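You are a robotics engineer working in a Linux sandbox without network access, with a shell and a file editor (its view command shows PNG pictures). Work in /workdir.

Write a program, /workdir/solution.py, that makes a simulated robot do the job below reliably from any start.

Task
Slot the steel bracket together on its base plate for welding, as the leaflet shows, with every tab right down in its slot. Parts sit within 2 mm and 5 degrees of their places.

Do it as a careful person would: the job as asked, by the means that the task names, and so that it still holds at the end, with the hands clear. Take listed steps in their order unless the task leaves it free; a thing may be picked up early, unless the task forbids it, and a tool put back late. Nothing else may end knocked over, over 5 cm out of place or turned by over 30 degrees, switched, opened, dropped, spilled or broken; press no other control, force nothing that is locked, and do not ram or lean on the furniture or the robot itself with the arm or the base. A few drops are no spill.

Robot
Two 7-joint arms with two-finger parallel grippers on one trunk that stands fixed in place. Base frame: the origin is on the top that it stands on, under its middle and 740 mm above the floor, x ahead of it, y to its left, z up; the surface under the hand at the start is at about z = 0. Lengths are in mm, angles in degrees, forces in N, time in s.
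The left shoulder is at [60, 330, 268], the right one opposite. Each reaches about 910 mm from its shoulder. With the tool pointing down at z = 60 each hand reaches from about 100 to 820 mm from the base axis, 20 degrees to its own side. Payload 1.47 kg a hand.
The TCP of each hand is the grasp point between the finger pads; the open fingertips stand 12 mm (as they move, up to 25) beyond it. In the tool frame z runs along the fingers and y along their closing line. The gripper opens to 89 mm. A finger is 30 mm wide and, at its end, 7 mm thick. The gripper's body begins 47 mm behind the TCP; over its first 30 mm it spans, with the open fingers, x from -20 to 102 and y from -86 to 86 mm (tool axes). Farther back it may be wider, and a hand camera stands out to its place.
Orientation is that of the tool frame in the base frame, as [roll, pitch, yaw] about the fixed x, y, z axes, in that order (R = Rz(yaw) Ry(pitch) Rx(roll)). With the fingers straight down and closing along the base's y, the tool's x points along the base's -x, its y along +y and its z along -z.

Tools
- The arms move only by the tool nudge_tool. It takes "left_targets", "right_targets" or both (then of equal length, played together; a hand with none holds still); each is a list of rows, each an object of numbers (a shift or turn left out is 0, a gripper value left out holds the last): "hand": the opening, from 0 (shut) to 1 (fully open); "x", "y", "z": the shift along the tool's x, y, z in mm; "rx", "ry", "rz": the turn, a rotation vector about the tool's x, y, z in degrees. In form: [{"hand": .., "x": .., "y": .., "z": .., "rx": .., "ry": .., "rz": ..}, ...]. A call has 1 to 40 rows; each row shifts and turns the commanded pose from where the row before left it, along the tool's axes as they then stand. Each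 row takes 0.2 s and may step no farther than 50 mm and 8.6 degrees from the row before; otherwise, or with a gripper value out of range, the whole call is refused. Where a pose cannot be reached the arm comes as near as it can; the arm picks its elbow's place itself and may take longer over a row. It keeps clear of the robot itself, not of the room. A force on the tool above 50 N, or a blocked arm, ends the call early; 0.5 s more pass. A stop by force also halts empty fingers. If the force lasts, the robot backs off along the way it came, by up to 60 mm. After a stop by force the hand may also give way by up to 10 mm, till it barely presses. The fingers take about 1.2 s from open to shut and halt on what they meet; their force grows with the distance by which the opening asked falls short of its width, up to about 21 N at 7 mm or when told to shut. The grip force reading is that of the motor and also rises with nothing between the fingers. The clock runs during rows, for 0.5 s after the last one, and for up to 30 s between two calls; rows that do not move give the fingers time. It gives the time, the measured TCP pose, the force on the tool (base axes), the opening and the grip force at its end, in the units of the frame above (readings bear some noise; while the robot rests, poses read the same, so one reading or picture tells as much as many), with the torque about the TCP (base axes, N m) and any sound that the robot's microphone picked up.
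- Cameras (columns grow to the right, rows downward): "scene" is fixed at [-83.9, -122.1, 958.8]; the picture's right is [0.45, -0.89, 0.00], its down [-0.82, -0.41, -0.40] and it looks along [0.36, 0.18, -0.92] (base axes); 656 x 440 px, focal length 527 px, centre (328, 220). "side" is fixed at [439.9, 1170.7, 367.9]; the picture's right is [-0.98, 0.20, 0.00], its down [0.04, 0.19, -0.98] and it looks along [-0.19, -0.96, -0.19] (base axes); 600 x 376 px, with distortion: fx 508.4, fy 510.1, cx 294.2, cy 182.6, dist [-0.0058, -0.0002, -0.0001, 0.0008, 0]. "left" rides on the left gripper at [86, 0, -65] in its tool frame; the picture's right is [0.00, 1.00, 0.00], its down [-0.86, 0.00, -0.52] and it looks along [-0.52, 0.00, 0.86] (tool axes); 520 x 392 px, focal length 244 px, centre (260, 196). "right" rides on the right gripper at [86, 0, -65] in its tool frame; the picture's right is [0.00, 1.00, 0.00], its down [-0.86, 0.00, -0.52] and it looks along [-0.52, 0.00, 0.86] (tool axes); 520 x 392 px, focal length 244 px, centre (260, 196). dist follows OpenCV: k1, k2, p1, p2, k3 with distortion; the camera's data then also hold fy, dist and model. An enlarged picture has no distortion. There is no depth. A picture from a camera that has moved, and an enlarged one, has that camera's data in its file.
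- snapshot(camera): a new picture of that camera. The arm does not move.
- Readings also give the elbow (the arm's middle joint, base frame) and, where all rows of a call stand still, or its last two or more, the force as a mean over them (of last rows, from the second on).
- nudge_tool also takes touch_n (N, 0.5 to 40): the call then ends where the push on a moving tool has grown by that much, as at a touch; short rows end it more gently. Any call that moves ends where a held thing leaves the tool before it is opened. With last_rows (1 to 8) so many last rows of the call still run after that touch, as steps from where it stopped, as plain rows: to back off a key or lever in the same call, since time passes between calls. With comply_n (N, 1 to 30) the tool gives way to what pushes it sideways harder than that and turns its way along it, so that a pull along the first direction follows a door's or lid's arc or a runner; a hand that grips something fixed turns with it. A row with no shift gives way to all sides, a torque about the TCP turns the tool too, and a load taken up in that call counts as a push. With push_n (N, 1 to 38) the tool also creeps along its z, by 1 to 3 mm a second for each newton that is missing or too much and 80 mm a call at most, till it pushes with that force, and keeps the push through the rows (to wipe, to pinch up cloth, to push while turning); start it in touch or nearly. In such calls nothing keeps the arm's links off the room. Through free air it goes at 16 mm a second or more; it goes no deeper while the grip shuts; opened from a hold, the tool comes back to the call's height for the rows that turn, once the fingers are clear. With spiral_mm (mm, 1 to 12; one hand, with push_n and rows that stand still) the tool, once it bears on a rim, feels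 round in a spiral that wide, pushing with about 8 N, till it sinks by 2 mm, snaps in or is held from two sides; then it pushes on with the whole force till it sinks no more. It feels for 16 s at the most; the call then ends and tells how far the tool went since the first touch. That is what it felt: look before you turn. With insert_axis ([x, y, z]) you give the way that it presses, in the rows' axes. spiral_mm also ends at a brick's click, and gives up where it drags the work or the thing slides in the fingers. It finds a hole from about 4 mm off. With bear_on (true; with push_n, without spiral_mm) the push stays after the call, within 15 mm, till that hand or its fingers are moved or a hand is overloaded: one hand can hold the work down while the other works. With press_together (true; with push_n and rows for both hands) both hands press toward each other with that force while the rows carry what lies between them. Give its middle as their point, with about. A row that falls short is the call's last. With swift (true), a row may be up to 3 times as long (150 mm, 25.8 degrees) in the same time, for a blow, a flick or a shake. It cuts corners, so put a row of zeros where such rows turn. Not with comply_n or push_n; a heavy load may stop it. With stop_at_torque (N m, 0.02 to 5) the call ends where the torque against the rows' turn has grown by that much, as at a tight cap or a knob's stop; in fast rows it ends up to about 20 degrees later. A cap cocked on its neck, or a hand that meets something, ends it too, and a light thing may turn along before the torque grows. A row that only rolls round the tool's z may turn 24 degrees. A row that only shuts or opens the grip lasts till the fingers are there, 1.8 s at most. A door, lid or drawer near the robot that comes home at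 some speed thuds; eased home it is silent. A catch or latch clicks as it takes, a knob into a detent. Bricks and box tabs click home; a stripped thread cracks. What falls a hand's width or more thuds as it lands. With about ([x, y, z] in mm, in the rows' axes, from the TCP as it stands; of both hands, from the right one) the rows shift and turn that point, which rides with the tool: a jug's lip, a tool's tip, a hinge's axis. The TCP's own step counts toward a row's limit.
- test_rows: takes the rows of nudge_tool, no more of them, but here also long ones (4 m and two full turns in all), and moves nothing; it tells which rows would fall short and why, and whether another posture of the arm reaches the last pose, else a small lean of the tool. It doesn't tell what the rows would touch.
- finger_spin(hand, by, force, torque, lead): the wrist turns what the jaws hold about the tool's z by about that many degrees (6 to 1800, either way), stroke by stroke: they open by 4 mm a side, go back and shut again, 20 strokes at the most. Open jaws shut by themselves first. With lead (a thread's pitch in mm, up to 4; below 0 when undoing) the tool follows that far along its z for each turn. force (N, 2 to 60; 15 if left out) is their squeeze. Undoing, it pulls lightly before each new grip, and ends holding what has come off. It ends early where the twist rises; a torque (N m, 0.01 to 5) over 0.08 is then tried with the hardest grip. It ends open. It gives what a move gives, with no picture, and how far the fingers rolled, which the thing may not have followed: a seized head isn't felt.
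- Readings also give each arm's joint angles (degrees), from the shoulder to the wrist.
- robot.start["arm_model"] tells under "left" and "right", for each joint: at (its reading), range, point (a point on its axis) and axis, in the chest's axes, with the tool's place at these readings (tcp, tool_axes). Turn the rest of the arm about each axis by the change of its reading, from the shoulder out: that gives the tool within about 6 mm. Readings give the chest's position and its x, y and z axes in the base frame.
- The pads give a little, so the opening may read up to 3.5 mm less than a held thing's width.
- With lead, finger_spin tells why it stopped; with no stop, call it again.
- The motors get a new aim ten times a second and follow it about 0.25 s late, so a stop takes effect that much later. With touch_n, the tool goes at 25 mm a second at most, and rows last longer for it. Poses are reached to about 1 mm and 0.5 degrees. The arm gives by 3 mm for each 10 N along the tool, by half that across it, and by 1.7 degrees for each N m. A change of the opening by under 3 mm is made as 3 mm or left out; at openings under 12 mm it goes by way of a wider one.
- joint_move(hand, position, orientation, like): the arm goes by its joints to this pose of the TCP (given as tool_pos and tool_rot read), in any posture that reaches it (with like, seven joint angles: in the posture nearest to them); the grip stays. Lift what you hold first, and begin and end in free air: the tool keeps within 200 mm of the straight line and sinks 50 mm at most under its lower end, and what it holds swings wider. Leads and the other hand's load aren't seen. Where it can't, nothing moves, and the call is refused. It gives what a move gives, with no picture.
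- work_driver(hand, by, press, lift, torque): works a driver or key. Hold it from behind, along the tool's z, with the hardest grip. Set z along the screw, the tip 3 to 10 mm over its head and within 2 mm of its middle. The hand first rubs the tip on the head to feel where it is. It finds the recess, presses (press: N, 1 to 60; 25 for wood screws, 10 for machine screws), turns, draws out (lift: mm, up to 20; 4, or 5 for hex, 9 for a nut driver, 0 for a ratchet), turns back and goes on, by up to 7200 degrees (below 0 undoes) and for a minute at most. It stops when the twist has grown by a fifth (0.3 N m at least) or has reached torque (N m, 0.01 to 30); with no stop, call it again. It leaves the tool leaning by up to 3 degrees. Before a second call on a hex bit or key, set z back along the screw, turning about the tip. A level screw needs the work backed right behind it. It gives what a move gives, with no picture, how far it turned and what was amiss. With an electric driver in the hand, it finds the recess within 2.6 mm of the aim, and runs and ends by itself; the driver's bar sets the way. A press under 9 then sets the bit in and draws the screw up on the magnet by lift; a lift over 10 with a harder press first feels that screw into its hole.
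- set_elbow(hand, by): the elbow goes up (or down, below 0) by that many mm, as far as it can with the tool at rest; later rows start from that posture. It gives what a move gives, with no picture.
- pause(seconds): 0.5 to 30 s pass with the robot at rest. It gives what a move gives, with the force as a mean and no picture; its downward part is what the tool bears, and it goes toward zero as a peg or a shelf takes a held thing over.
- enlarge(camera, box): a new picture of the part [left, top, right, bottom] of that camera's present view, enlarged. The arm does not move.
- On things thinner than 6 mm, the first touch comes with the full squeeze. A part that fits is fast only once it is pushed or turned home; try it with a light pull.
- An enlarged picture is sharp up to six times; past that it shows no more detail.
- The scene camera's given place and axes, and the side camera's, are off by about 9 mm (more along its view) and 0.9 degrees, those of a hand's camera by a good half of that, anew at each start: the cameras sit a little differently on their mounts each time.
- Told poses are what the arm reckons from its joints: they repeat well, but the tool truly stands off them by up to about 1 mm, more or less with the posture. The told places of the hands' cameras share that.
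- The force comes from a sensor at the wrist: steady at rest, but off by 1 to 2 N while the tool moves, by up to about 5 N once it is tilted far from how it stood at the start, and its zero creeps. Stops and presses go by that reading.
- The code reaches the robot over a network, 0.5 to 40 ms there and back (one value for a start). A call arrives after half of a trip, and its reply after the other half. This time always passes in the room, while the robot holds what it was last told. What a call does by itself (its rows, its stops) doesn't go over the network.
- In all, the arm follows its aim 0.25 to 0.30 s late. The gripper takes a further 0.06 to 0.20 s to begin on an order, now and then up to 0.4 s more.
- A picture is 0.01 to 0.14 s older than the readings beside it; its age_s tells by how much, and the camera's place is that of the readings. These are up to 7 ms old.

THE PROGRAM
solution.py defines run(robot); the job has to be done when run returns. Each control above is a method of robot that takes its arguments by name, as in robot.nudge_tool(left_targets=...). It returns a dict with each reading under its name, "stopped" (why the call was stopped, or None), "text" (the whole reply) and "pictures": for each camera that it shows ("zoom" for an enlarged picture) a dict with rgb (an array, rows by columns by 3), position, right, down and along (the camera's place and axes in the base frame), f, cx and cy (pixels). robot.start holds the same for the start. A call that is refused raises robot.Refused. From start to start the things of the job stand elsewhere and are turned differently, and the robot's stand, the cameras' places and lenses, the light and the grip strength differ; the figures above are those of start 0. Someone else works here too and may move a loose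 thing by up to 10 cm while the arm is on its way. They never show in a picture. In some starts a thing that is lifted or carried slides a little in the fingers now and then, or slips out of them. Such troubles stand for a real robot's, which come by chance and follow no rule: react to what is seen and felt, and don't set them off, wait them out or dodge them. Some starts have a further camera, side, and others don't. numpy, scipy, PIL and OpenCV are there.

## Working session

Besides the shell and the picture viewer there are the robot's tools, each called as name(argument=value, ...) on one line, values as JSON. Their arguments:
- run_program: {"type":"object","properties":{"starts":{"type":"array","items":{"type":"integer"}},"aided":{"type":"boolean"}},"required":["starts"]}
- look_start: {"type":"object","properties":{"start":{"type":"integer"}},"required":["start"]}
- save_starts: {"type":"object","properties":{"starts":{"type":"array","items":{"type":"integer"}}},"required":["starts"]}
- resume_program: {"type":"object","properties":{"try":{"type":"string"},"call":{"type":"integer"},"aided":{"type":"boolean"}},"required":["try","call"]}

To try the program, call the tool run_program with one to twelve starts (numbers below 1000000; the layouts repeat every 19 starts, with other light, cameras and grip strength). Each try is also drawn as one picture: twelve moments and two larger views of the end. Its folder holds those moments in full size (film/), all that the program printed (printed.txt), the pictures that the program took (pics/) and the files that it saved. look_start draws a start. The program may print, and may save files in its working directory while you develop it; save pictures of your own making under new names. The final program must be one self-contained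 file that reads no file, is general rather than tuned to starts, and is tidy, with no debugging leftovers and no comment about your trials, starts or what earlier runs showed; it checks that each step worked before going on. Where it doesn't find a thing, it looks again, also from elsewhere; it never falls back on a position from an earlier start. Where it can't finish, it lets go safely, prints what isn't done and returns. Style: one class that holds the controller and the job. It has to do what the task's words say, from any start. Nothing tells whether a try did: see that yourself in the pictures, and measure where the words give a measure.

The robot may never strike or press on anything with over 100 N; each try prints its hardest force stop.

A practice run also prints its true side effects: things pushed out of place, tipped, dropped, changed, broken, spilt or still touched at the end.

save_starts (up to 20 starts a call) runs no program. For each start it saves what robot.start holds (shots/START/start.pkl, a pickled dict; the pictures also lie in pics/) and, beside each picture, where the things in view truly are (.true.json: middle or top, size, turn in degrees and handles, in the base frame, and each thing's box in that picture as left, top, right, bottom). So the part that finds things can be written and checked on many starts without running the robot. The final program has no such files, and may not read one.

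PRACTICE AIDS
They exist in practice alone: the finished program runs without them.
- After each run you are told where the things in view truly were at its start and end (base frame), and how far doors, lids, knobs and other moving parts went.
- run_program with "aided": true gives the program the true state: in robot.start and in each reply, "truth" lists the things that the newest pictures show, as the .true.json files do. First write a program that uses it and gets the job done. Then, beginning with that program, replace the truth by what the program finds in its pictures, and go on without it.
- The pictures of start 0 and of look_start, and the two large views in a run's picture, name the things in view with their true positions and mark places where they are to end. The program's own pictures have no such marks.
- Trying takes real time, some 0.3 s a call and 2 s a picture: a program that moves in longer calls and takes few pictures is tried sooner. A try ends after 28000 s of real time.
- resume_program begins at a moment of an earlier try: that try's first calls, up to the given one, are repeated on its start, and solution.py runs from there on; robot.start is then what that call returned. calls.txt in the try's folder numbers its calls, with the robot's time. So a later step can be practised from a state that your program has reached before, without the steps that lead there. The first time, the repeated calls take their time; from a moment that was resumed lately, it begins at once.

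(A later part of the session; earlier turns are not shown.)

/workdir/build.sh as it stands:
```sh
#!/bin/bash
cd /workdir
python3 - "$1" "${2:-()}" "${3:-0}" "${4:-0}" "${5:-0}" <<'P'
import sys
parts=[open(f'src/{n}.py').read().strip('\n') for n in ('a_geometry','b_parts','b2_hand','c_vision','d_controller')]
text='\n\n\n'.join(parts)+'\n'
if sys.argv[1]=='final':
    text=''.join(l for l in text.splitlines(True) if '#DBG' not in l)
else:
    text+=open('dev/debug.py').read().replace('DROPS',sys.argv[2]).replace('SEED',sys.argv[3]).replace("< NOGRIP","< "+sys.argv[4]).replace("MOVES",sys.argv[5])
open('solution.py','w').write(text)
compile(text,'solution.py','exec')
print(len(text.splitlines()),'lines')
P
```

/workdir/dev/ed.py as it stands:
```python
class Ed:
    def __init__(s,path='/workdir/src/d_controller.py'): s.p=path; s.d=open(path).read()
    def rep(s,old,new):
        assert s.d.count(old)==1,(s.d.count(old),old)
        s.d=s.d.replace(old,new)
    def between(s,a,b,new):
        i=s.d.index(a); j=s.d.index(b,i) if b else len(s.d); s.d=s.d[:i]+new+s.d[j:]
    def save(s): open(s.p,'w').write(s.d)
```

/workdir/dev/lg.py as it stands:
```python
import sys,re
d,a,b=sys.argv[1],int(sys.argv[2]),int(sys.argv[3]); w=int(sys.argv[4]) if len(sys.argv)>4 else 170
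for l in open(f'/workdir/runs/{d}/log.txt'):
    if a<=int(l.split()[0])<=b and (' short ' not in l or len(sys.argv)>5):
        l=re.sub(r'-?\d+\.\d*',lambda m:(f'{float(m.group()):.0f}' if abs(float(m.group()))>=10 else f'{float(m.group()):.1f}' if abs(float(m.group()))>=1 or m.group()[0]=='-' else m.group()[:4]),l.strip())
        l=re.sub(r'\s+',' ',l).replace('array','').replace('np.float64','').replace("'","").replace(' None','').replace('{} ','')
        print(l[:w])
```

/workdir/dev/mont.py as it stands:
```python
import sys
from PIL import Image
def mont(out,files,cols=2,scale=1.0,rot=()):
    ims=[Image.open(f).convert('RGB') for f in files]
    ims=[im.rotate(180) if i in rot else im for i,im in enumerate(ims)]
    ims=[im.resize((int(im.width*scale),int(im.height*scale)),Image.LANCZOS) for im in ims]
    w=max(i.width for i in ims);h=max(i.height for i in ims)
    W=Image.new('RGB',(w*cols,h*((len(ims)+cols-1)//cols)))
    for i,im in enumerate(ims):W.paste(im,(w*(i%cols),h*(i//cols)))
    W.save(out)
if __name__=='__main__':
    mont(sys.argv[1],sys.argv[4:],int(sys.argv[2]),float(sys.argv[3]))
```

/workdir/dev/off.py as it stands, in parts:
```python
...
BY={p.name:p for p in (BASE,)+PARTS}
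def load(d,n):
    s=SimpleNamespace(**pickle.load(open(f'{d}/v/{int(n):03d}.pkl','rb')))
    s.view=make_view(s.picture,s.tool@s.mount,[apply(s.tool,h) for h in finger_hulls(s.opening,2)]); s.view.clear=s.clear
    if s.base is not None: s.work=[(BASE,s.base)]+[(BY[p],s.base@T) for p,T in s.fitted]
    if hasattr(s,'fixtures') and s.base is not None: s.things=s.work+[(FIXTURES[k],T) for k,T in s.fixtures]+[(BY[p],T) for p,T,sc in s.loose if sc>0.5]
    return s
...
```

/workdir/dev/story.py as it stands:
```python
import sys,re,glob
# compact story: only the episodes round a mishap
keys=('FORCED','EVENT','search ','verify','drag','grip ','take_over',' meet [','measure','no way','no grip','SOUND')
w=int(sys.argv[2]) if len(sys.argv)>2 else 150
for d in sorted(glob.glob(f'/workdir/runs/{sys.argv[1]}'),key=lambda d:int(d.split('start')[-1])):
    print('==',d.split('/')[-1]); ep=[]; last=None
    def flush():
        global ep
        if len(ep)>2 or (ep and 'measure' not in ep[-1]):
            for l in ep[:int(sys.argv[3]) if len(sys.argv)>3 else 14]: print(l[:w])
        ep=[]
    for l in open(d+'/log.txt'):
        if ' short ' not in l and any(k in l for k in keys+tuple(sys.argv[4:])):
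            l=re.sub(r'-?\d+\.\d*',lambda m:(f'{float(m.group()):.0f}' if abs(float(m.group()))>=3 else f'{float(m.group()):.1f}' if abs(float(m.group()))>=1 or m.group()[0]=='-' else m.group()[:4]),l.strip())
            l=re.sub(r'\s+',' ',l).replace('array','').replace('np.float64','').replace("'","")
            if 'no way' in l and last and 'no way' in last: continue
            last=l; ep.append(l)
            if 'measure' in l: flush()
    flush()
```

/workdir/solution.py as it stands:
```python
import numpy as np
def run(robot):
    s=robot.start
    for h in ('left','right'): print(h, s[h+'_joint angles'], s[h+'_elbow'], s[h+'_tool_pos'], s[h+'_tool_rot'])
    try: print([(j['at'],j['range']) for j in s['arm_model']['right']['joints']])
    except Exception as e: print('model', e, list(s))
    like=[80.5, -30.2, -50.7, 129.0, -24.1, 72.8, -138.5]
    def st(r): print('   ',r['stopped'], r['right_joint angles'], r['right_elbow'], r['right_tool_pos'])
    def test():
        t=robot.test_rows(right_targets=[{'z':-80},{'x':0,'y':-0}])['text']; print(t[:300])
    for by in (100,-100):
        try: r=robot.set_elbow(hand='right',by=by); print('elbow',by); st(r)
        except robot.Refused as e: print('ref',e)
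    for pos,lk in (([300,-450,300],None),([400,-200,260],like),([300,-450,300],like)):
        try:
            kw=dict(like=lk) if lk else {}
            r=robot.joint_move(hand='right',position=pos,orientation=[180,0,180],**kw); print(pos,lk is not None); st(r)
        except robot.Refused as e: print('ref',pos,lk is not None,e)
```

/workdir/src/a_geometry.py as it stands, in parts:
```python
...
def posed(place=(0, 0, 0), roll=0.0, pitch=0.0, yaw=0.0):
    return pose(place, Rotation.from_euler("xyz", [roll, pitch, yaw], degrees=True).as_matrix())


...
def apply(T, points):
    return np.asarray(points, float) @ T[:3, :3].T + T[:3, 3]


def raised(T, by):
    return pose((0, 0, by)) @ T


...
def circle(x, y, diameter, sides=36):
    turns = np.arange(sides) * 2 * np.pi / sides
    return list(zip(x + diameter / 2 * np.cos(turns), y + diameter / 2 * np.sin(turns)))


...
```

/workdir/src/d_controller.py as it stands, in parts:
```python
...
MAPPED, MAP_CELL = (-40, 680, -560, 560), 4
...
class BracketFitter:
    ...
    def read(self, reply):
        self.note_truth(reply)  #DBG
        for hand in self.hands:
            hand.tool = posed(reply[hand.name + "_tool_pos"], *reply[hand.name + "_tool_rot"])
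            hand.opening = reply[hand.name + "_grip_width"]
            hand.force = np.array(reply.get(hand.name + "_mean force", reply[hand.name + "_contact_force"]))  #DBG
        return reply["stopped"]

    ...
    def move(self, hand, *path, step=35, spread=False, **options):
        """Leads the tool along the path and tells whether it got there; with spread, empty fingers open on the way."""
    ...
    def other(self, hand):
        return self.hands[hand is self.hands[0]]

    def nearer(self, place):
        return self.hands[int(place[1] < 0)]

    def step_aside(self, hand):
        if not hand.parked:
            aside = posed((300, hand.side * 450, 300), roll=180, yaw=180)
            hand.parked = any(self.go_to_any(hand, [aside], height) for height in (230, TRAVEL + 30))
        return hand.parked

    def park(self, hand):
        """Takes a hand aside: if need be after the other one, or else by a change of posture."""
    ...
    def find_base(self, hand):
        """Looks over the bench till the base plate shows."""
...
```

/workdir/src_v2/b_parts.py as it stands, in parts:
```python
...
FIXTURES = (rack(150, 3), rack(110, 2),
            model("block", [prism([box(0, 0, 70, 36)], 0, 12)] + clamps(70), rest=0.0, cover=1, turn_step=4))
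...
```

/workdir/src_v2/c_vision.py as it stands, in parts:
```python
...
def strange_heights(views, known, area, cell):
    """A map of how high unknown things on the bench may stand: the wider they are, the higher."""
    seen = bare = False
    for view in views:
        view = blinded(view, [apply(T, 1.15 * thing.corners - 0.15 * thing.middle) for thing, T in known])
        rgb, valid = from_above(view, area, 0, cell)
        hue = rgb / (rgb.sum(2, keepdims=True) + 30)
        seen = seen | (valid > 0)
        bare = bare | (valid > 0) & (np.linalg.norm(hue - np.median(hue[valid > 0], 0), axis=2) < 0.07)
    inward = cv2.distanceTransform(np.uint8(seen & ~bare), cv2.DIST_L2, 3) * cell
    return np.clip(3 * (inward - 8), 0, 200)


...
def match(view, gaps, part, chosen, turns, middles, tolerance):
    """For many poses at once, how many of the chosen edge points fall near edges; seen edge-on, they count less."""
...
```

resume_program(try="021_start12", call=385)

```text
start 12: the program ran to its end; ended at 800 s after 5 calls; force stops 0; side effects: none; picture: runs/022_start12/film.png
truly, at the start (base frame, mm): slotted base plate middle [202.0, 57.0, 5.0], turned -134.0 degrees; long web middle [260.0, 215.0, 40.0], turned 0.0 degrees; cross rib middle [260.0, 265.0, 44.0], turned 0.0 degrees; end plate middle [260.0, 315.0, 29.0], turned 0.0 degrees; cross rib middle [260.0, -115.0, 44.0], turned 0.0 degrees; end plate middle [260.0, -165.0, 29.0], turned 0.0 degrees; top plate middle [300.0, -250.0, 16.0], turned 0.0 degrees; round boss middle [379.0, -88.0, 15.0], turned -86.0 degrees; leaflet middle [562.0, 46.0, 133.0], turned -92.0 degrees; parts bin middle [600.0, -420.0, 35.0], turned -87.0 degrees; arc screen middle [780.0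, 50.0, 194.0], turned 0.0 degrees
truly, at the end (base frame, mm): slotted base plate middle [202.0, 57.0, 5.0], turned -134.0 degrees; long web middle [202.0, 57.0, 35.0], turned 46.0 degrees; cross rib middle [220.0, 75.0, 39.0], turned -44.0 degrees; end plate middle [254.0, 109.0, 24.0], turned -44.0 degrees; cross rib middle [184.0, 39.0, 39.0], turned -44.0 degrees; end plate middle [150.0, 4.0, 24.0], turned -44.0 degrees; top plate middle [202.0, 57.0, 74.0], turned 45.0 degrees; round boss middle [378.0, -88.0, 15.0], turned -85.0 degrees; parts bin middle [600.0, -420.0, 35.0], turned -87.0 degrees; parts bin middle [600.0, 520.0, 35.0], turned -93.0 degrees
left [61.1, -79.0, -41.1, 135.1, -44.5, 112.8, -149.3] [-44.8, 592.1, 363.1] [300.8, 449.1, 299.8] [179.9, 0.1, 179.9]
right [147.0, 28.9, -116.3, 132.9, 28.4, 63.7, -135.9] [-16.1, -224.8, 536.1] [377.6, -88.7, 200.1] [180.0, 0.4, 150.1]
model 'joints' ['stopped', 'text', 'time', 'left_tool_pos', 'left_tool_rot', 'left_contact_force', 'left_mean force', 'left_ft_torque', 'left_grip_width', 'left_finger_force', 'left_joint angles', 'left_elbow', 'right_tool_pos', 'right_tool_rot', 'right_contact_force', 'right_mean force', 'right_ft_torque', 'right_grip_width', 'right_finger_force', 'right_joint angles', 'right_elbow', "right joints allow a turn about the tool's z of", 'chest position', 'chest axes', 'pictures', 'arm_model']
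elbow 100
    None [159.2, 20.6, -125.7, 133.6, 18.8, 60.0, -128.1] [5.8, -264.1, 553.0] [377.7, -88.6, 199.9]
elbow -100
    None [130.2, 54.0, -110.0, 130.2, 50.2, 80.0, -153.0] [-49.1, -124.9, 454.9] [377.4, -88.9, 199.8]
[300, -450, 300] False
    None [58.8, 85.0, -139.8, 134.0, 47.2, 119.1, 90.8] [237.8, -101.1, 334.1] [299.9, -449.8, 299.5]
[400, -200, 260] True
    None [76.5, -33.3, -45.9, 132.0, -24.2, 74.0, -137.4] [65.8, -466.0, 532.9] [399.8, -199.9, 260.1]
[300, -450, 300] True
    None [49.7, -70.4, -40.8, 136.5, -39.4, 104.1, -158.0] [-83.9, -553.1, 404.0] [299.7, -449.9, 299.7]
```

```bash
cd /workdir && python3 - <<'P'
import sys; sys.path.insert(0,'dev')
from ed import Ed
e=Ed()
e.rep('''            hand.opening = reply[hand.name + "_grip_width"]
''','''            hand.opening = reply[hand.name + "_grip_width"]
            hand.elbow = np.array(reply[hand.name + "_elbow"])
            hand.joints = np.array(reply[hand.name + "_joint angles"])  #DBG
''')
e.rep('''hand.tool, hand.force, hand.opening, stopped)  #DBG''','''hand.tool, hand.force, hand.opening, "E", hand.elbow.round(), hand.joints.round(), stopped)  #DBG''')
e.save()
P
./build.sh dev 2 5 0 1; python3 - <<'P'
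import pickle,glob
f=glob.glob('/workdir/shots/0/start.pkl')[0]
s=pickle.load(open(f,'rb'))
for h in ('left','right'):
    m=s['arm_model'][h]
    print(type(m), list(m) if isinstance(m,dict) else len(m)); print(m)
P
```

```text
1589 lines
<class 'dict'> ['at', 'range', 'point', 'axis', 'slides', 'tcp', 'tool_axes']
{'at': [61.54, -27.31, -23.67, 122.77, -10.66, 82.68, -138.34], 'range': [[-175.0, 175.0], [-116.0, 118.0], [-175.0, 175.0], [-3.0, 181.0], [-175.0, 175.0], [-95.0, 178.0], [-175.0, 175.0]], 'point': [[60.0, 330.0, 0.0], [60.0, 330.0, 0.0], [-4.1, 448.2, 260.4], [34.8, 420.7, 282.4], [305.5, 199.2, 314.3], [305.5, 199.2, 314.3], [362.3, 148.7, 217.2]], 'axis': [[0.0, 0.0, -1.0], [0.8792, 0.4765, 0.0], [0.2186, -0.4033, -0.8886], [0.6352, 0.75, -0.1842], [-0.7412, 0.6591, 0.1276], [0.6644, 0.7473, -0.0007], [0.0006, 0.0004, 1.0]], 'slides': [False, False, False, False, False, False, False], 'tcp': [362.2, 148.6, 67.4], 'tool_axes': [[-1.0, -0.0003, 0.0006], [-0.0003, 1.0, -0.0004], [-0.0006, -0.0004, -1.0]]}
<class 'dict'> ['at', 'range', 'point', 'axis', 'slides', 'tcp', 'tool_axes']
{'at': [80.53, -30.24, -50.68, 129.0, -24.06, 72.82, -138.47], 'range': [[-175.0, 175.0], [-116.0, 118.0], [-175.0, 175.0], [-3.0, 181.0], [-175.0, 175.0], [-95.0, 178.0], [-175.0, 175.0]], 'point': [[60.0, -330.0, 0.0], [60.0, -330.0, 0.0], [35.7, -475.5, 253.2], [80.5, -453.9, 269.9], [362.1, -246.8, 236.3], [362.1, -246.8, 236.3], [419.0, -196.4, 139.2]], 'axis': [[0.0, 0.0, 1.0], [-0.9864, 0.1646, 0.0], [-0.0829, -0.4967, 0.864], [-0.515, 0.7635, 0.3896], [0.7152, 0.6333, -0.2957], [-0.6629, 0.7487, 0.0], [-0.0002, -0.0001, -1.0]], 'slides': [False, False, False, False, False, False, False], 'tcp': [418.9, -196.4, -10.6], 'tool_axes': [[-1.0, 0.0002, 0.0002], [0.0002, 1.0, -0.0001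], [-0.0002, -0.0001, -1.0]]}
```

run_program(starts=[12], aided=true)

```text
start 12: the program ran to its end; ended at 787 s after 388 calls; force stops 0; side effects: none; picture: runs/023_start12/film.png
truly, at the start (base frame, mm): slotted base plate middle [202.0, 57.0, 5.0], turned -134.0 degrees; long web middle [260.0, 215.0, 40.0], turned 0.0 degrees; cross rib middle [260.0, 265.0, 44.0], turned 0.0 degrees; end plate middle [260.0, 315.0, 29.0], turned 0.0 degrees; cross rib middle [260.0, -115.0, 44.0], turned 0.0 degrees; end plate middle [260.0, -165.0, 29.0], turned 0.0 degrees; top plate middle [300.0, -250.0, 16.0], turned 0.0 degrees; round boss middle [379.0, -88.0, 15.0], turned -86.0 degrees; leaflet middle [562.0, 46.0, 133.0], turned -92.0 degrees; parts bin middle [600.0, -420.0, 35.0], turned -87.0 degrees; arc screen middle [780.0, 50.0, 194.0], turned 0.0 degrees
truly, at the end (base frame, mm): slotted base plate middle [202.0, 57.0, 5.0], turned -134.0 degrees; long web middle [202.0, 57.0, 35.0], turned 46.0 degrees; cross rib middle [220.0, 75.0, 39.0], turned -44.0 degrees; end plate middle [254.0, 110.0, 24.0], turned -44.0 degrees; cross rib middle [185.0, 39.0, 39.0], turned -44.0 degrees; end plate middle [151.0, 4.0, 24.0], turned -44.0 degrees; top plate middle [202.0, 58.0, 74.0], turned 46.0 degrees; round boss middle [379.0, -88.0, 15.0], turned -85.0 degrees; parts bin middle [600.0, -420.0, 35.0], turned -87.0 degrees; parts bin middle [600.0, 520.0, 35.0], turned -93.0 degrees
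Stopped: it found no way there; nothing moved
Not done: round boss
```

```bash
cd /workdir && cat > dev/elb.py <<'P'
import re,sys,numpy as np
last=None
for l in open(f'/workdir/runs/{sys.argv[1]}/log.txt'):
    m=re.match(r'(\d+) +play (\w+) \d+ .*?\[([^]]*)\] \[[^]]*\] \S+ E \[([^]]*)\] \[([^]]*)\]',l)
    if not m or m.group(2)!=sys.argv[2]: continue
    t,e,j=(np.array(m.group(k).split(),float) for k in (3,4,5))
    if last is None or np.abs(j-last).max()>float(sys.argv[3]):
        print(m.group(1),*t.round().astype(int),'E',*e.astype(int),'J',*j.astype(int)); last=j
P
python3 dev/elb.py 023_start12 right 20
```

```text
3 300 -450 299 -180 0 -180 E -84 -550 407 J 49 -70 -41 136 -39 104 -158
29 228 57 150 180 -25 180 E 91 -246 552 J 89 8 -34 122 27 69 -139
33 186 79 148 -180 -3 125 E 77 -295 563 J 93 -3 -21 135 2 46 -54
38 194 32 148 -180 -25 70 E 52 -392 559 J 76 -22 -8 164 -9 13 6
43 284 -121 234 180 -25 180 E 182 -493 486 J 113 -47 -65 130 -19 88 -114
45 284 -280 233 -180 -25 180 E 94 -578 429 J 88 -62 -58 137 -28 104 -125
48 300 -450 300 180 0 180 E -20 -608 338 J 67 -84 -40 134 -47 118 -145
101 298 -112 267 180 28 -60 E -29 -386 547 J 30 -31 -5 142 26 73 77
133 279 -98 203 180 -25 -180 E 97 -387 558 J 88 -18 -48 133 4 78 -139
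136 283 -116 125 -180 0 -180 E 68 -427 549 J 77 -27 -34 157 -20 48 -120
158 197 27 158 180 0 140 E 72 -340 565 J 83 -12 -14 141 -4 50 -68
173 300 -450 301 -180 0 -180 E -33 -601 350 J 64 -82 -40 135 -46 116 -147
210 97 -17 160 180 0 -44 E -167 -347 460 J 16 -54 60 150 48 73 87
228 298 -450 302 -180 0 180 E 5 -619 315 J 73 -89 -38 133 -49 124 -140
259 284 -115 160 180 0 180 E 186 -527 452 J 111 -56 -60 150 -49 74 -96
282 315 -104 191 -180 -1 11 E 54 -422 551 J 71 -26 -28 146 -14 58 42
285 278 -63 190 180 -1 71 E 85 -427 548 J 88 -27 -34 145 -18 58 -6
296 277 -127 179 180 -23 142 E 134 -550 454 J 97 -56 -63 149 -26 68 -82
302 291 -120 177 180 -1 -8 E 18 -421 549 J 58 -29 -14 152 -10 56 58
309 241 -139 176 180 -1 -128 E 163 -555 433 J 105 -62 -50 156 -43 80 -146
315 283 -115 125 -180 0 180 E 143 -488 506 J 103 -41 -59 154 -42 58 -102
336 201 22 159 180 0 136 E 118 -362 558 J 116 -18 -47 142 -16 52 -55
386 201 22 63 180 0 137 E 77 -276 560 J 116 1 -47 148 2 31 -70
398 301 -450 298 180 0 180 E 43 -626 289 J 81 -94 -37 132 -51 130 -134
441 234 -135 268 -180 28 -90 E -157 -418 451 J 23 -62 4 161 30 71 107
494 277 -140 206 180 -22 167 E 117 -499 506 J 94 -42 -56 141 -14 77 -113
498 282 -165 124 180 0 180 E 84 -515 500 J 85 -45 -50 161 -40 58 -112
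521 167 -13 141 -180 0 136 E 95 -390 558 J 99 -22 -28 151 -13 49 -54
541 167 -12 54 180 0 136 E 84 -311 564 J 101 -6 -31 157 -6 28 -60
552 167 -13 147 180 0 136 E 89 -392 558 J 96 -22 -25 151 -12 49 -55
556 298 -451 298 180 0 180 E 28 -625 295 J 78 -93 -37 133 -50 128 -136
600 221 -101 269 -180 28 -98 E -173 -403 438 J 21 -65 15 161 38 69 118
636 309 -202 209 180 -20 153 E 62 -513 503 J 78 -43 -52 143 -15 78 -112
638 319 -213 204 180 -25 180 E 110 -490 514 J 91 -38 -64 134 -18 86 -136
640 299 -250 125 180 0 180 E 12 -548 465 J 67 -54 -51 164 -44 65 -126
648 300 -250 26 -180 0 -180 E 79 -479 525 J 78 -32 -75 168 -59 36 -121
653 300 -251 109 -180 0 -180 E 16 -542 472 J 67 -52 -54 166 -47 62 -126
669 202 55 111 180 1 -134 E 90 -292 562 J 137 -3 -67 140 -5 41 -152
705 369 -75 203 180 -25 -180 E 170 -353 544 J 141 -18 -103 115 -1 81 -139
708 379 -88 124 180 0 150 E 15 -213 538 J 135 25 -100 139 32 51 -137
716 378 -88 34 -180 0 150 E 62 -178 524 J 108 26 -67 141 42 36 -143
722 378 -88 131 -180 0 150 E 15 -219 541 J 138 24 -102 138 30 51 -136
731 237 22 130 -180 0 156 E -69 -232 518 J 161 34 -101 139 40 56 -124
766 378 -88 131 180 0 150 E 11 -213 537 J 137 26 -102 138 33 52 -138
770 378 -88 54 180 0 150 E 51 -188 529 J 114 24 -75 141 39 39 -141
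781 378 -88 150 180 0 150 E 3 -219 538 J 141 26 -107 137 30 55 -136
```

```bash
cd /workdir && cat > solution.py <<'P'
import numpy as np
def run(robot):
    like=[80.5, -30.2, -50.7, 129.0, -24.1, 72.8, -138.5]
    s=robot.start
    def st(r): print('   ',r['stopped'], r['right_joint angles'], r['right_elbow'], r['right_tool_pos'], r['time'])
    st(s)
    for pos in ([300,-200,260],[300,-100,260],[400,-200,260],[300,-450,300]):
        try:
            r=robot.joint_move(hand='right',position=pos,orientation=[180,0,180],like=like); print(pos); st(r)
        except robot.Refused as e: print('ref',pos,e)
P
```

```text
(no output)
```

resume_program(try="021_start12", call=385)

```text
start 12: the program ran to its end; ended at 793 s after 4 calls; force stops 0; side effects: none; picture: runs/024_start12/film.png
truly, at the start (base frame, mm): slotted base plate middle [202.0, 57.0, 5.0], turned -134.0 degrees; long web middle [260.0, 215.0, 40.0], turned 0.0 degrees; cross rib middle [260.0, 265.0, 44.0], turned 0.0 degrees; end plate middle [260.0, 315.0, 29.0], turned 0.0 degrees; cross rib middle [260.0, -115.0, 44.0], turned 0.0 degrees; end plate middle [260.0, -165.0, 29.0], turned 0.0 degrees; top plate middle [300.0, -250.0, 16.0], turned 0.0 degrees; round boss middle [379.0, -88.0, 15.0], turned -86.0 degrees; leaflet middle [562.0, 46.0, 133.0], turned -92.0 degrees; parts bin middle [600.0, -420.0, 35.0], turned -87.0 degrees; arc screen middle [780.0, 50.0, 194.0], turned 0.0 degrees
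truly, at the end (base frame, mm): slotted base plate middle [202.0, 57.0, 5.0], turned -134.0 degrees; long web middle [202.0, 57.0, 35.0], turned 46.0 degrees; cross rib middle [220.0, 75.0, 39.0], turned -44.0 degrees; end plate middle [254.0, 109.0, 24.0], turned -44.0 degrees; cross rib middle [184.0, 39.0, 39.0], turned -44.0 degrees; end plate middle [150.0, 4.0, 24.0], turned -44.0 degrees; top plate middle [202.0, 57.0, 74.0], turned 45.0 degrees; round boss middle [378.0, -88.0, 15.0], turned -85.0 degrees; parts bin middle [600.0, -420.0, 35.0], turned -87.0 degrees; parts bin middle [600.0, 520.0, 35.0], turned -93.0 degrees
    None [147.0, 28.9, -116.3, 132.9, 28.4, 63.7, -135.9] [-16.1, -224.8, 536.1] [377.6, -88.7, 200.1] 785.7
[300, -200, 260]
    None [70.1, -49.8, -30.6, 145.5, -23.4, 80.6, -126.9] [19.0, -522.0, 491.9] [299.8, -200.2, 260.7] 788.1
[300, -100, 260]
    None [80.4, -33.1, -30.0, 137.5, -16.8, 72.8, -120.2] [65.9, -453.8, 538.1] [299.5, -100.0, 260.1] 789.2
[400, -200, 260]
    None [76.0, -32.9, -45.5, 132.0, -23.9, 73.8, -137.5] [64.8, -463.9, 534.0] [400.1, -200.3, 259.9] 790.5
[300, -450, 300]
    None [49.8, -70.3, -40.8, 136.3, -39.4, 104.2, -158.0] [-83.0, -553.0, 404.2] [299.9, -450.5, 300.4] 792.7
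```

```bash
cd /workdir && grep -n joint_move runs/021_start12/calls.txt
```

```text
386:386 788.4 s joint_move
```

```bash
cd /workdir && python3 - <<'P'
import sys; sys.path.insert(0,'dev')
from ed import Ed
e=Ed()
e.between('    def park(self, hand):','    def set_opening','''    def park(self, hand):
        """Takes a hand aside: if need be after the other one, or else by way of the posture that it began in."""
        if self.step_aside(hand) or self.step_aside(self.other(hand)) and self.step_aside(hand):
            return
        self.move(hand, raised(hand.tool, max(200 - hand.tool[2, 3], 0)), touch_n=8)
        for z, out in product((260, 340), (200, 100, 320, 450)):
            self.log("joint_move", hand.name, hand.tool, out, z)  #DBG
            with suppress(self.robot.Refused):
                self.read(self.robot.joint_move(hand=hand.name, position=[280, hand.side * out, z],
                                                orientation=[180, 0, 180],
                                                like=self.robot.start[hand.name + "_joint angles"]))
                if self.step_aside(hand):
                    return
        raise RuntimeError(f"the {hand.name} arm is caught")

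''')
e.rep('''            hand.elbow = np.array(reply[hand.name + "_elbow"])
''','''            hand.elbow = np.array(reply[hand.name + "_elbow"])  #DBG
''')
e.rep('''                self.fitted.append((part, seat))
                return
''','''                self.fitted.append((part, seat))
                return
            for hand in self.hands:
                self.park(hand)
            self.find_base(self.nearer(self.base[:2, 3]))
''')
e.save()
P
python3 dev/story.py '021_start18' 150 40 bumped "place failed" | grep -v "^[0-9]* SOUND" | grep -v "verify" | head -70; python3 - <<'P'
import pickle,glob
last=None
for f in sorted(glob.glob('/workdir/runs/021_start18/v/*.pkl')):
    d=pickle.load(open(f,'rb'))
    for t in d['truth']:
        if t['name']=='leaflet' and (t['centre'],t['yaw'])!=last:
            last=(t['centre'],t['yaw']); print(f[-7:],last,d['hand'],d['tool'][:3,3].round())
P
```

```text
== 021_start18
151 grip right [ 283 -116 68 180 0. -180] tips [-23 0. 29] 6 24 True cost 0.33 beyond 0
166 FORCED base shift 100 118 0
181 place failed [226 -98 159 180 0.1 58]
186 FORCED cross rib [ 245 -186 247 180 0. 89]
186 EVENT (end plate, [260, -165, 29], 0.0, 0) (top plate, [300, -250, 16], 0.0, 0)
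212 search 26 3 cross rib 0 None [ 245 -164 15 ] False
236 search 26 5 cross rib 0.02 [300 -85 14 -85 2.8 24] [ 245 -164 15 ] (8, ([-0.5, -7, 5]), -9, 102)
278 grip left [283 265 68 180 0. 180] tips [-23 0. 29] 6 24 True cost 0.34 beyond 0
353 play left 5 {push_n: 10, insert_axis: [-0.0, 0.00, 0.99], spiral_mm: 2} [ 214 66 63 -179 -1.1 -121] [-1.6 2.6 6] 6 stopped in row 5 (left hand): i
408 search 53 3 cross rib 0.75 [273 -26 18 102 6 33] [290 0 15] (0, ([-0.8 , 0.03, 0.49]), 0.2, 102)
440 no grip 0
454 drag right [289 -51 43 180 0. 150 ] [75 0. 0.]
488 search 59 3 cross rib 0.79 [ 335 -26 2.7 -90 0.1 -145] [274 -27 15 ] (0, ([ 0.08, -0.5, -0.3]), -0.3, 90)
514 grip right [ 354 -54 19 180 0.14 -145] tips [ 0. 2.5 34] 68 80 False cost 6 beyond 0
537 FORCED cross rib [ 354 -55 80 -180 -0.1 -146]
537 EVENT (cross rib, [351, -46, 3], 33, 90) (round boss, [434, -122, 15], 9, 0)
551 search 67 3 cross rib 0.80 [335 -22 3.0 90 -0.1 33] [352 -50 15 ] (1, ([-0.1, -1.1, -0.1]), -0.4, 90)
578 grip right [ 353 -50 19 180 0.14 -147] tips [-0.0 -2.5 34] 68 80 False cost 6 beyond 0
620 meet [233 -20 160 -46 9 -11] giver [ 239 -9 194 -135 9 -10] taker [215 23 202 135 -1.9 0.11] tips [-25 0. 31]
622 take_over 75 cross rib 0.71 [-0.1 0.1 -0.3 -0.2 -0.0 -0.1] (0, ([-0.3 , -0.2, -0.7]), -0.4, 46)
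717 play left 5 {push_n: 10, insert_axis: [-0.3, 0.00, 0.96], spiral_mm: 2} [ 261 47 64 -180 -17 -122] [-0.3 1.4 8] 6 stopped in row 5 (left hand): it
740 grip right [ 283 -165 52 180 0. 180] tips [23 -0.0 13] 6 24 True cost 0.56 beyond 0
756 FORCED base shift 50 68 0
772 place failed [ 233 -55 145 -180 -0.5 58]
848 measure [99, 100] end plate 0.68 [ 0.38 -0.1 -0.1 0.21 -0.6 -0.1] (0, ([-0.0, -0.8, -0.5]), 0.3, 0)
864 grip left [ 283 315 52 180 0. -180] tips [23 -0.0 13] 6 24 True cost 0.55 beyond 0
879 FORCED base shift 25 263 0
898 place failed [ 190 109 142 180 0.2 -121]
967 measure [111, 112] end plate 0.73 [-0.1 0.28 -0.2 0.4 0.22 -0.5] (1, ([-1.2, 0.61, -0.2]), -0.2, 0)
1044 grip right [ 435 -122 35 180 0. 150] tips [0. 0. 3] 32 44 True cost 0.00 beyond 0
1069 search 124 3 round boss 0.90 [ 434 -122 7 -0.2 0.99 0.2 ] [ 435 -122 15 ] (0, ([ 0.23, -0.3, -0.8]), -9, 0)
1092 grip right [ 435 -122 34 -180 0.19 165] tips [0. 0. 3] 32 44 True cost 0.17 beyond 0
1114 FORCED base shift 50 270 0
1137 place failed [250 74 130 180 -0.2 148]
1156 FORCED base shift 12 90 0
1192 place failed [218 22 131 180 -0.5 148]
1264 search 138 3 round boss 0.88 [ 433 -122 7 0.47 0.08 -2.0] [ 435 -122 15 ] (1, ([ 0.39, -0.4, -0.8]), -11, 0)
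1287 grip right [ 433 -123 35 -180 -0.1 151] tips [0. 0. 3] 32 44 True cost 0.01 beyond 0
1318 search 145 3 round boss 0.87 [ 434 -123 7 -0.6 -0.4 -0.5] [ 433 -123 15 ] (1, ([ 0.56, -0.7, -1.2]), -10, 0)
1342 grip right [ 433 -122 34 -180 0.06 165] tips [0. 0. 3] 32 44 True cost 0.17 beyond 0
1393 place failed [279 285 132 180 -0.3 150]
1463 measure [160, 161] round boss 0.84 [ 0.64 -0.6 0.47 0.07 -0.1 0.01] (0, ([-0.6, -0.1, -0.5]), -24, 0)
001.pkl ([514.0, 134.0, 133.0], -93.0) left [295.  40. 243.]
124.pkl ([518.0, 135.0, 133.0], -92.0) right [ 442. -130.  198.]
131.pkl ([521.0, 137.0, 133.0], -91.0) right [ 435. -123.   34.]
145.pkl ([523.0, 137.0, 133.0], -91.0) right [394. -83. 191.]
```

```bash
cd /workdir && python3 dev/lg.py 021_start18 1030 1115 190 | cut -c1-190 | head -30; grep -E "grip .* 32 44" runs/014_start18/log.txt | sed -E 's/ +/ /g' | cut -c1-150; python3 - <<'P'
import pickle,json,glob
d=pickle.load(open('/workdir/runs/021_start18/v/001.pkl','rb'))
print([t for t in d['truth'] if t['name']=='leaflet'])
P
ls shots/18/pics shots/18 2>/dev/null
```

```text
1032 play right 10 {touch_n: 6} [223 32 146 180 0.2 148] [ 0.99 -0.2 0.05] 66
1032 base 120 0.87 [224 32 9.9 -0.2 0.04 148] (0, ([ 0.26, 0.09, -0.1]), 0.3, 0)
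1032 base 121 0.70 [224 32 10 0.06 0.01 148] (0, ([0.01, 0.02, 0.32]), 0.4, 0)
1032 measure [120, 121] top plate 0.71 [ 0.44 0.37 0.16 -0.0 -0.1 -0.1] (0, ([ 0.51, -0.2 , 0.03]), 0.2, 0)
1040 play left 38 [ 300 450 299 -180 0. 180] [-0.6 0.3 -0.0] 89
1044 play right 12 [ 368 -104 204 -180 -25 -180 ] [ 0.84 -0.3 0.08] 88
1044 confirm 122 round boss 0.92 [ 435 -122 7.0 0. 0. 0.03] (1, ([ 0.59, -0.1 , -0.8]), -9.0, 0)
1044 ways 11712
1044 grip right [ 435 -122 35 180 0. 150] tips [0. 0. 3.0] 32 44 True cost 0.00 beyond 0
1047 play right 11 [ 434 -122 125 180 0.2 150] [ 0.59 0.03 -0.1] 88
1049 play right 4 [ 434 -122 125 180 0.2 150] [ 0.29 -0.0 0.39] 45
1049 confirm 123 round boss 0.91 [ 434 -122 7.0 0. 0. 0.3 ] (0, ([ 0.2 , 0.03, -0.8]), -8.7, 0)
1050 play right 3 [ 434 -122 125 -180 -0.2 150] [0.62 0.05 0.41] 45
1054 play right 21 {touch_n: 6} [ 434 -122 65 180 0.2 150] [ 0.6 -0.1 0.4] 45 stopped in row 15 (right hand): the force on the tool changed by as much as was asked; the commanded pose now li
1056 play right 10 [ 435 -122 126 180 0.2 150] [ 0.67 0.2 -0.1] 45
1058 play right 9 [ 442 -130 198 180 -23 151] [0.48 0.17 0.07] 88
1062 play right 15 [ 386 -151 190 180 -1.0 -149] [ 0.72 0.02 -0.3] 88
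1069 play right 31 [ 362 -121 191 180 -1.0 1.1] [ 0.53 0.04 -0.3] 88
1069 search 124 3 round boss 0.90 [ 434 -122 7.0 -0.2 0.99 0.2 ] [ 435 -122 15 ] (0, ([ 0.23, -0.3, -0.8]), -8.8, 0)
1082 play right 27 [ 434 -128 174 -180 -23 162] [0.83 0.26 0.02] 88
1088 play right 26 [ 357 -113 169 180 -1.2 12] [ 0.43 0.05 -0.1] 88
1092 play right 16 [ 425 -80 168 -180 -1.1 102] [ 0.52 0.05 -0.1] 88
1092 verify 127 3 round boss 0.83 [ 435 -122 6.6 -0.3 -0.1 -0.1] [ 434 -122 14] (1, ([ 0.58, -0.4, -1.2]), -9.1, 0)
1092 ways 11520
1092 grip right [ 435 -122 34 -180 0.19 165] tips [0. 0. 3.0] 32 44 True cost 0.17 beyond 0
1100 play right 13 [ 435 -121 125 -180 0.4 165 ] [ 0.44 0.16 -0.4] 88
1102 play right 4 [ 435 -121 125 -180 0.4 165 ] [ 0.36 0.03 -0.0] 45
1102 confirm 130 round boss 0.82 [ 435 -122 6.1 -0.1 -0.2 -0.9] (1, ([ 0.88, -0.4, -1.7]), -9.9, 0)
1103 play right 3 [ 435 -122 125 180 -0.2 164 ] [0.51 0. 0. ] 45
1108 play right 21 {touch_n: 6} [ 435 -123 34 -180 0.3 164] [-0.0 -0.7 0.47] 44
[{'name': 'leaflet', 'centre': [514.0, 134.0, 133.0], 'size': [420.0, 193.0, 265.0], 'yaw': -93.0, 'tilt': 0, 'foot_top_z': [0.0, 265.0]}]
shots/18:
pics
start.pkl

shots/18/pics:
000_left.json
000_left.png
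000_left.true.json
000_right.json
000_right.png
000_right.true.json
000_scene.json
000_scene.png
000_scene.true.json
000_side.json
000_side.png
000_side.true.json
```

```bash
cd /workdir && python3 dev/mont.py /tmp/m.png 2 1.0 shots/18/pics/000_scene.png shots/18/pics/000_side.png; python3 - <<'P'
import json,glob
for s in range(19):
    T=json.load(open(f'/workdir/shots/{s}/pics/000_scene.true.json'))
    T=T if isinstance(T,list) else T.get('things',T)
    g=lambda n:[t for t in T if t['name']==n]
    l=g('leaflet'); b=g('round boss'); p=g('slotted base plate')
    print(s, l and (l[0]['centre'],l[0]['yaw']), b and b[0]['centre'], p and p[0]['centre'])
P
```

```text
0 ([548.0, 167.0, 133.0], -88.0) [87.0, -220.0, 15.0] [199.0, 29.0, 5.0]
1 ([584.0, 86.0, 133.0], -91.0) [431.0, 118.0, 15.0] [240.0, 79.0, 5.0]
2 ([589.0, 35.0, 133.0], -87.0) [121.0, 74.0, 15.0] [284.0, 95.0, 5.0]
3 ([577.0, 41.0, 133.0], -83.0) [159.0, -216.0, 15.0] [310.0, 112.0, 5.0]
4 ([512.0, 17.0, 133.0], -88.0) [111.0, -124.0, 15.0] [280.0, -40.0, 5.0]
5 ([581.0, 95.0, 133.0], -93.0) [99.0, -185.0, 15.0] [353.0, 116.0, 5.0]
6 ([556.0, 71.0, 133.0], -81.0) [366.0, -322.0, 15.0] [238.0, 86.0, 5.0]
7 ([502.0, 153.0, 133.0], -86.0) [248.0, -322.0, 15.0] [250.0, 108.0, 5.0]
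8 ([555.0, -40.0, 133.0], -89.0) [151.0, -227.0, 15.0] [213.0, 45.0, 5.0]
9 ([601.0, 102.0, 133.0], -94.0) [427.0, 64.0, 15.0] [245.0, 128.0, 5.0]
10 ([567.0, 132.0, 133.0], -98.0) [167.0, -204.0, 15.0] [238.0, 83.0, 5.0]
11 ([613.0, 80.0, 133.0], -88.0) [238.0, -144.0, 15.0] [291.0, 98.0, 5.0]
12 ([562.0, 46.0, 133.0], -92.0) [379.0, -88.0, 15.0] [202.0, 57.0, 5.0]
13 ([533.0, 9.0, 133.0], -89.0) [136.0, -180.0, 15.0] [260.0, 79.0, 5.0]
14 ([520.0, 34.0, 133.0], -100.0) [420.0, -303.0, 15.0] [224.0, 46.0, 5.0]
15 ([521.0, 95.0, 133.0], -97.0) [218.0, -203.0, 15.0] [250.0, 88.0, 5.0]
16 ([544.0, 115.0, 133.0], -85.0) [266.0, -317.0, 15.0] [276.0, 18.0, 5.0]
17 ([586.0, 225.0, 133.0], -102.0) [160.0, -202.0, 15.0] [318.0, 97.0, 5.0]
18 ([514.0, 134.0, 133.0], -93.0) [434.0, -122.0, 15.0] [224.0, 32.0, 5.0]
```

View /tmp/m.png

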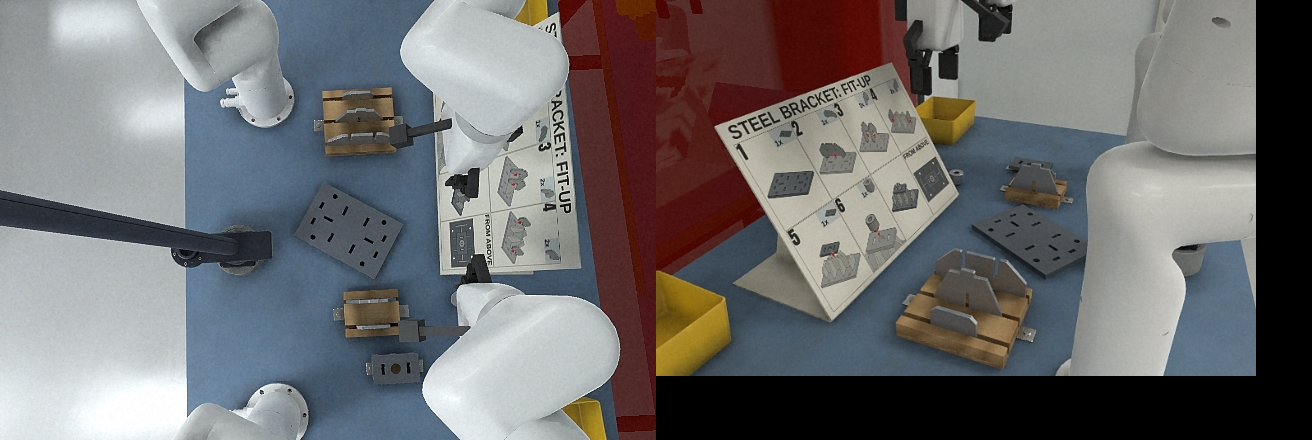

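```bash
cd /workdir && ./build.sh dev 2 5 0 1 >/dev/null; cat dev/off.py | head -40; grep -E "spot|search_base" runs/021_start18/log.txt | head -20 | cut -c1-120
```

```text
import sys,pickle,time,glob,re
for f in ('src/a_geometry.py','src/b_parts.py','src/b2_hand.py','src/c_vision.py','src/d_controller.py','dev/draw.py'): exec(open('/workdir/'+f).read())
np.set_printoptions(precision=1,suppress=True,linewidth=170)
BY={p.name:p for p in (BASE,)+PARTS}
def load(d,n):
    s=SimpleNamespace(**pickle.load(open(f'{d}/v/{int(n):03d}.pkl','rb')))
    s.view=make_view(s.picture,s.tool@s.mount,[apply(s.tool,h) for h in finger_hulls(s.opening,2)]); s.view.clear=s.clear
    if s.base is not None: s.work=[(BASE,s.base)]+[(BY[p],s.base@T) for p,T in s.fitted]
    if hasattr(s,'fixtures') and s.base is not None: s.things=s.work+[(FIXTURES[k],T) for k,T in s.fixtures]+[(BY[p],T) for p,T,sc in s.loose if sc>0.5]
    return s
def logged(pattern,word):
    for d in sorted(glob.glob('/workdir/runs/'+pattern)):
        for l in open(d+'/log.txt'):
            m=re.search(word+r' (\d+) (\w+ \w+)',l)
            if m: yield d,int(m.group(1)),BY[m.group(2)],l
5 search_base 1 0.71 [223.84  37.07   4.36   0.2   -0.35 148.1 ]
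9 search_base 2 0.86 [224.82  36.82   3.78   0.27  -0.61 148.14]
14 search_base 3 0.83 [221.63  38.43   4.84   0.49  -0.22 148.16]
19 search_base 4 0.87 [218.72  33.45   3.51   0.35   0.46 148.14]
30 search_base 5 0.91 [222.86  28.73  13.33  -0.01   0.33 148.38]
35 search_base 6 0.86 [219.9   32.24  12.48   0.24   0.08 148.28]
40 search_base 7 0.92 [221.68  34.47  13.4    0.21  -0.16 148.39]
56 spot rack 0.69(-) 0.26(-) 0.39(-)
56 spot rack 0.65(-)
56 spot block 0.30(-) 0.27(-) 0.30(-)
56 spot long web 0.47(0) 0.02(333) 0.04(332) 0.03(332) 0.03(337) 0.02(328)
56 spot cross rib 0.58(1) 0.44(0) 0.02(163) 0.21(191) 0.19(186) 0.12(177)
56 spot end plate 0.49(0) 0.42(0) 0.10(170) 0.10(179) 0.15(193) 0.18(241)
56 spot top plate 0.74(0) 0.33(17) 0.32(25)
56 spot round boss 0.85(0) 0.25(184) 0.28(11) 0.23(114)
264 search_base 35 0.52 [223.3   33.04   9.86   0.52  -0.1  148.33]
264 spot block 0.29(-) 0.29(-)
264 spot cross rib 0.44(0) -0.00(138) 0.21(160) -0.03(173) 0.05(136) -0.01(169)
264 spot end plate 0.49(0) 0.42(0) 0.12(170) 0.10(181) 0.10(207) 0.15(280)
264 spot top plate 0.72(0) 0.34(19) 0.30(17)
```

```bash
cd /workdir && cat > dev/hm.py <<'P'
exec(open('/workdir/dev/off.py').read())
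out=[]
for d in sys.argv[1:]:
    d='/workdir/runs/'+d
    S=[load(d,n) for n in range(8,12)]; nxt=load(d,12)
    known=nxt.work+[(FIXTURES[k],T) for k,T in nxt.fixtures]+[(BY[p],T) for p,T,sc in nxt.loose if sc>0.43]
    H=strange_heights([s.view for s in S],known,MAPPED,MAP_CELL)
    im=cv2.applyColorMap(np.uint8(np.clip(H*1.27,0,255)),cv2.COLORMAP_JET)
    im=cv2.resize(im,None,fx=2,fy=2,interpolation=cv2.INTER_NEAREST)
    px=lambda p:(int((p[0]-MAPPED[0])/2),int((p[1]-MAPPED[2])/2))
    for t in nxt.truth+load(d,1).truth:
        if t['name']=='leaflet':
            c=apply(posed(t['centre'],yaw=t['yaw']),[(a*t['size'][0]/2,b*t['size'][1]/2,0) for a,b in ((1,1),(1,-1),(-1,-1),(-1,1))])
            cv2.polylines(im,[np.array([px(p) for p in c])],True,(255,255,255),1)
    for p,T in known:
        for q in apply(T,p.corners): cv2.circle(im,px(q),1,(200,200,200),-1)
    out.append(im)
cv2.imwrite('/tmp/m.png',np.hstack(out))
P
python3 dev/hm.py 021_start18 021_start1 021_start14 020_start0
```

```text
(no output)
```

View /tmp/m.png

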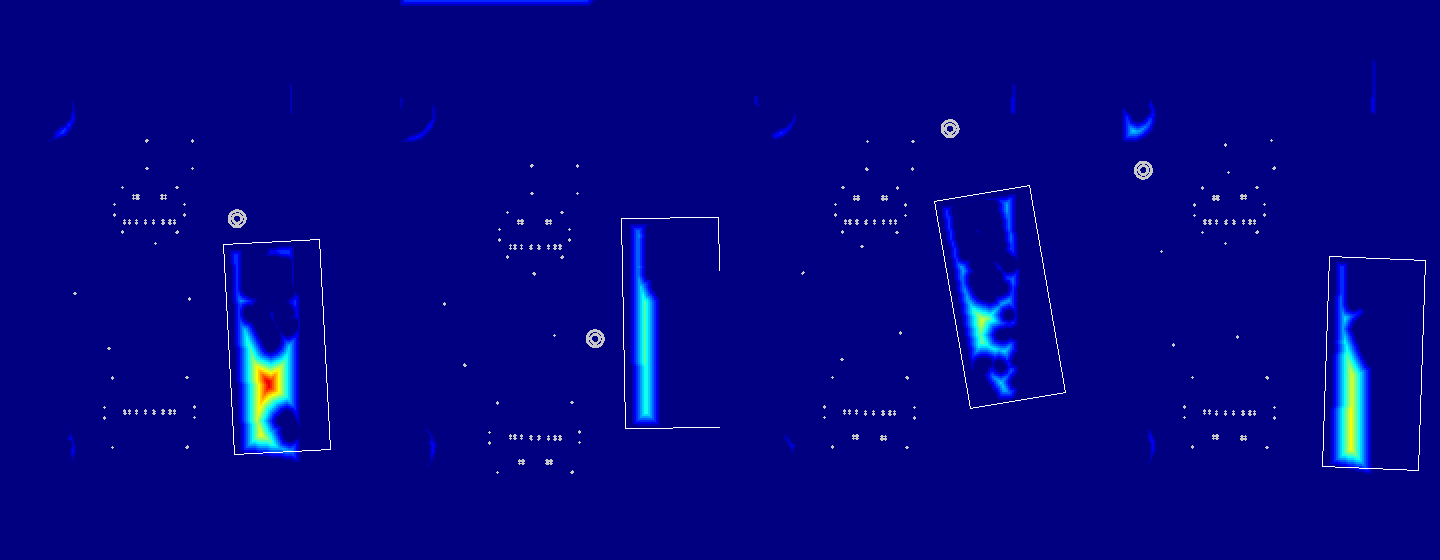

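```bash
cd /workdir && python3 - <<'P'
import sys; sys.path.insert(0,'dev')
from ed import Ed
e=Ed('/workdir/src/c_vision.py')
e.rep('''    """A map of how high unknown things on the bench may stand: the wider they are, the higher."""
''','''    """A map of how high unknown things on the bench may stand: the wider they are, the higher.

    One that runs across the far side, as a leaflet on its stand does, is taken to slope up and away.
    """
''')
e.rep('''    return np.clip(3 * (inward - 8), 0, 200)
''','''    _, labels, boxes, _ = cv2.connectedComponentsWithStats(np.uint8(inward > 6))
    across = (boxes[:, cv2.CC_STAT_HEIGHT] * cell > 200) & (area[0] + boxes[:, cv2.CC_STAT_LEFT] * cell > 300)
    slope = 1.4 * cell * np.cumsum(np.maximum.accumulate(across[labels], axis=1), axis=1)
    return np.clip(np.maximum(3 * (inward - 8), cv2.dilate(slope, np.ones((9, 7)))), 0, 270)
''')
e.save()
P
python3 dev/hm.py 021_start18 021_start1 021_start14 020_start0 017_start4 017_start7 017_start8 017_start9 021_start17 021_start15 && python3 -c "
import cv2,numpy as np
a=cv2.imread('/tmp/m.png'); w=a.shape[1]//2; cv2.imwrite('/tmp/m.png',cv2.resize(np.vstack([a[:,:w],a[:,w:]]),None,fx=.7,fy=.7,interpolation=cv2.INTER_AREA))"
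```

```text
(no output)
```

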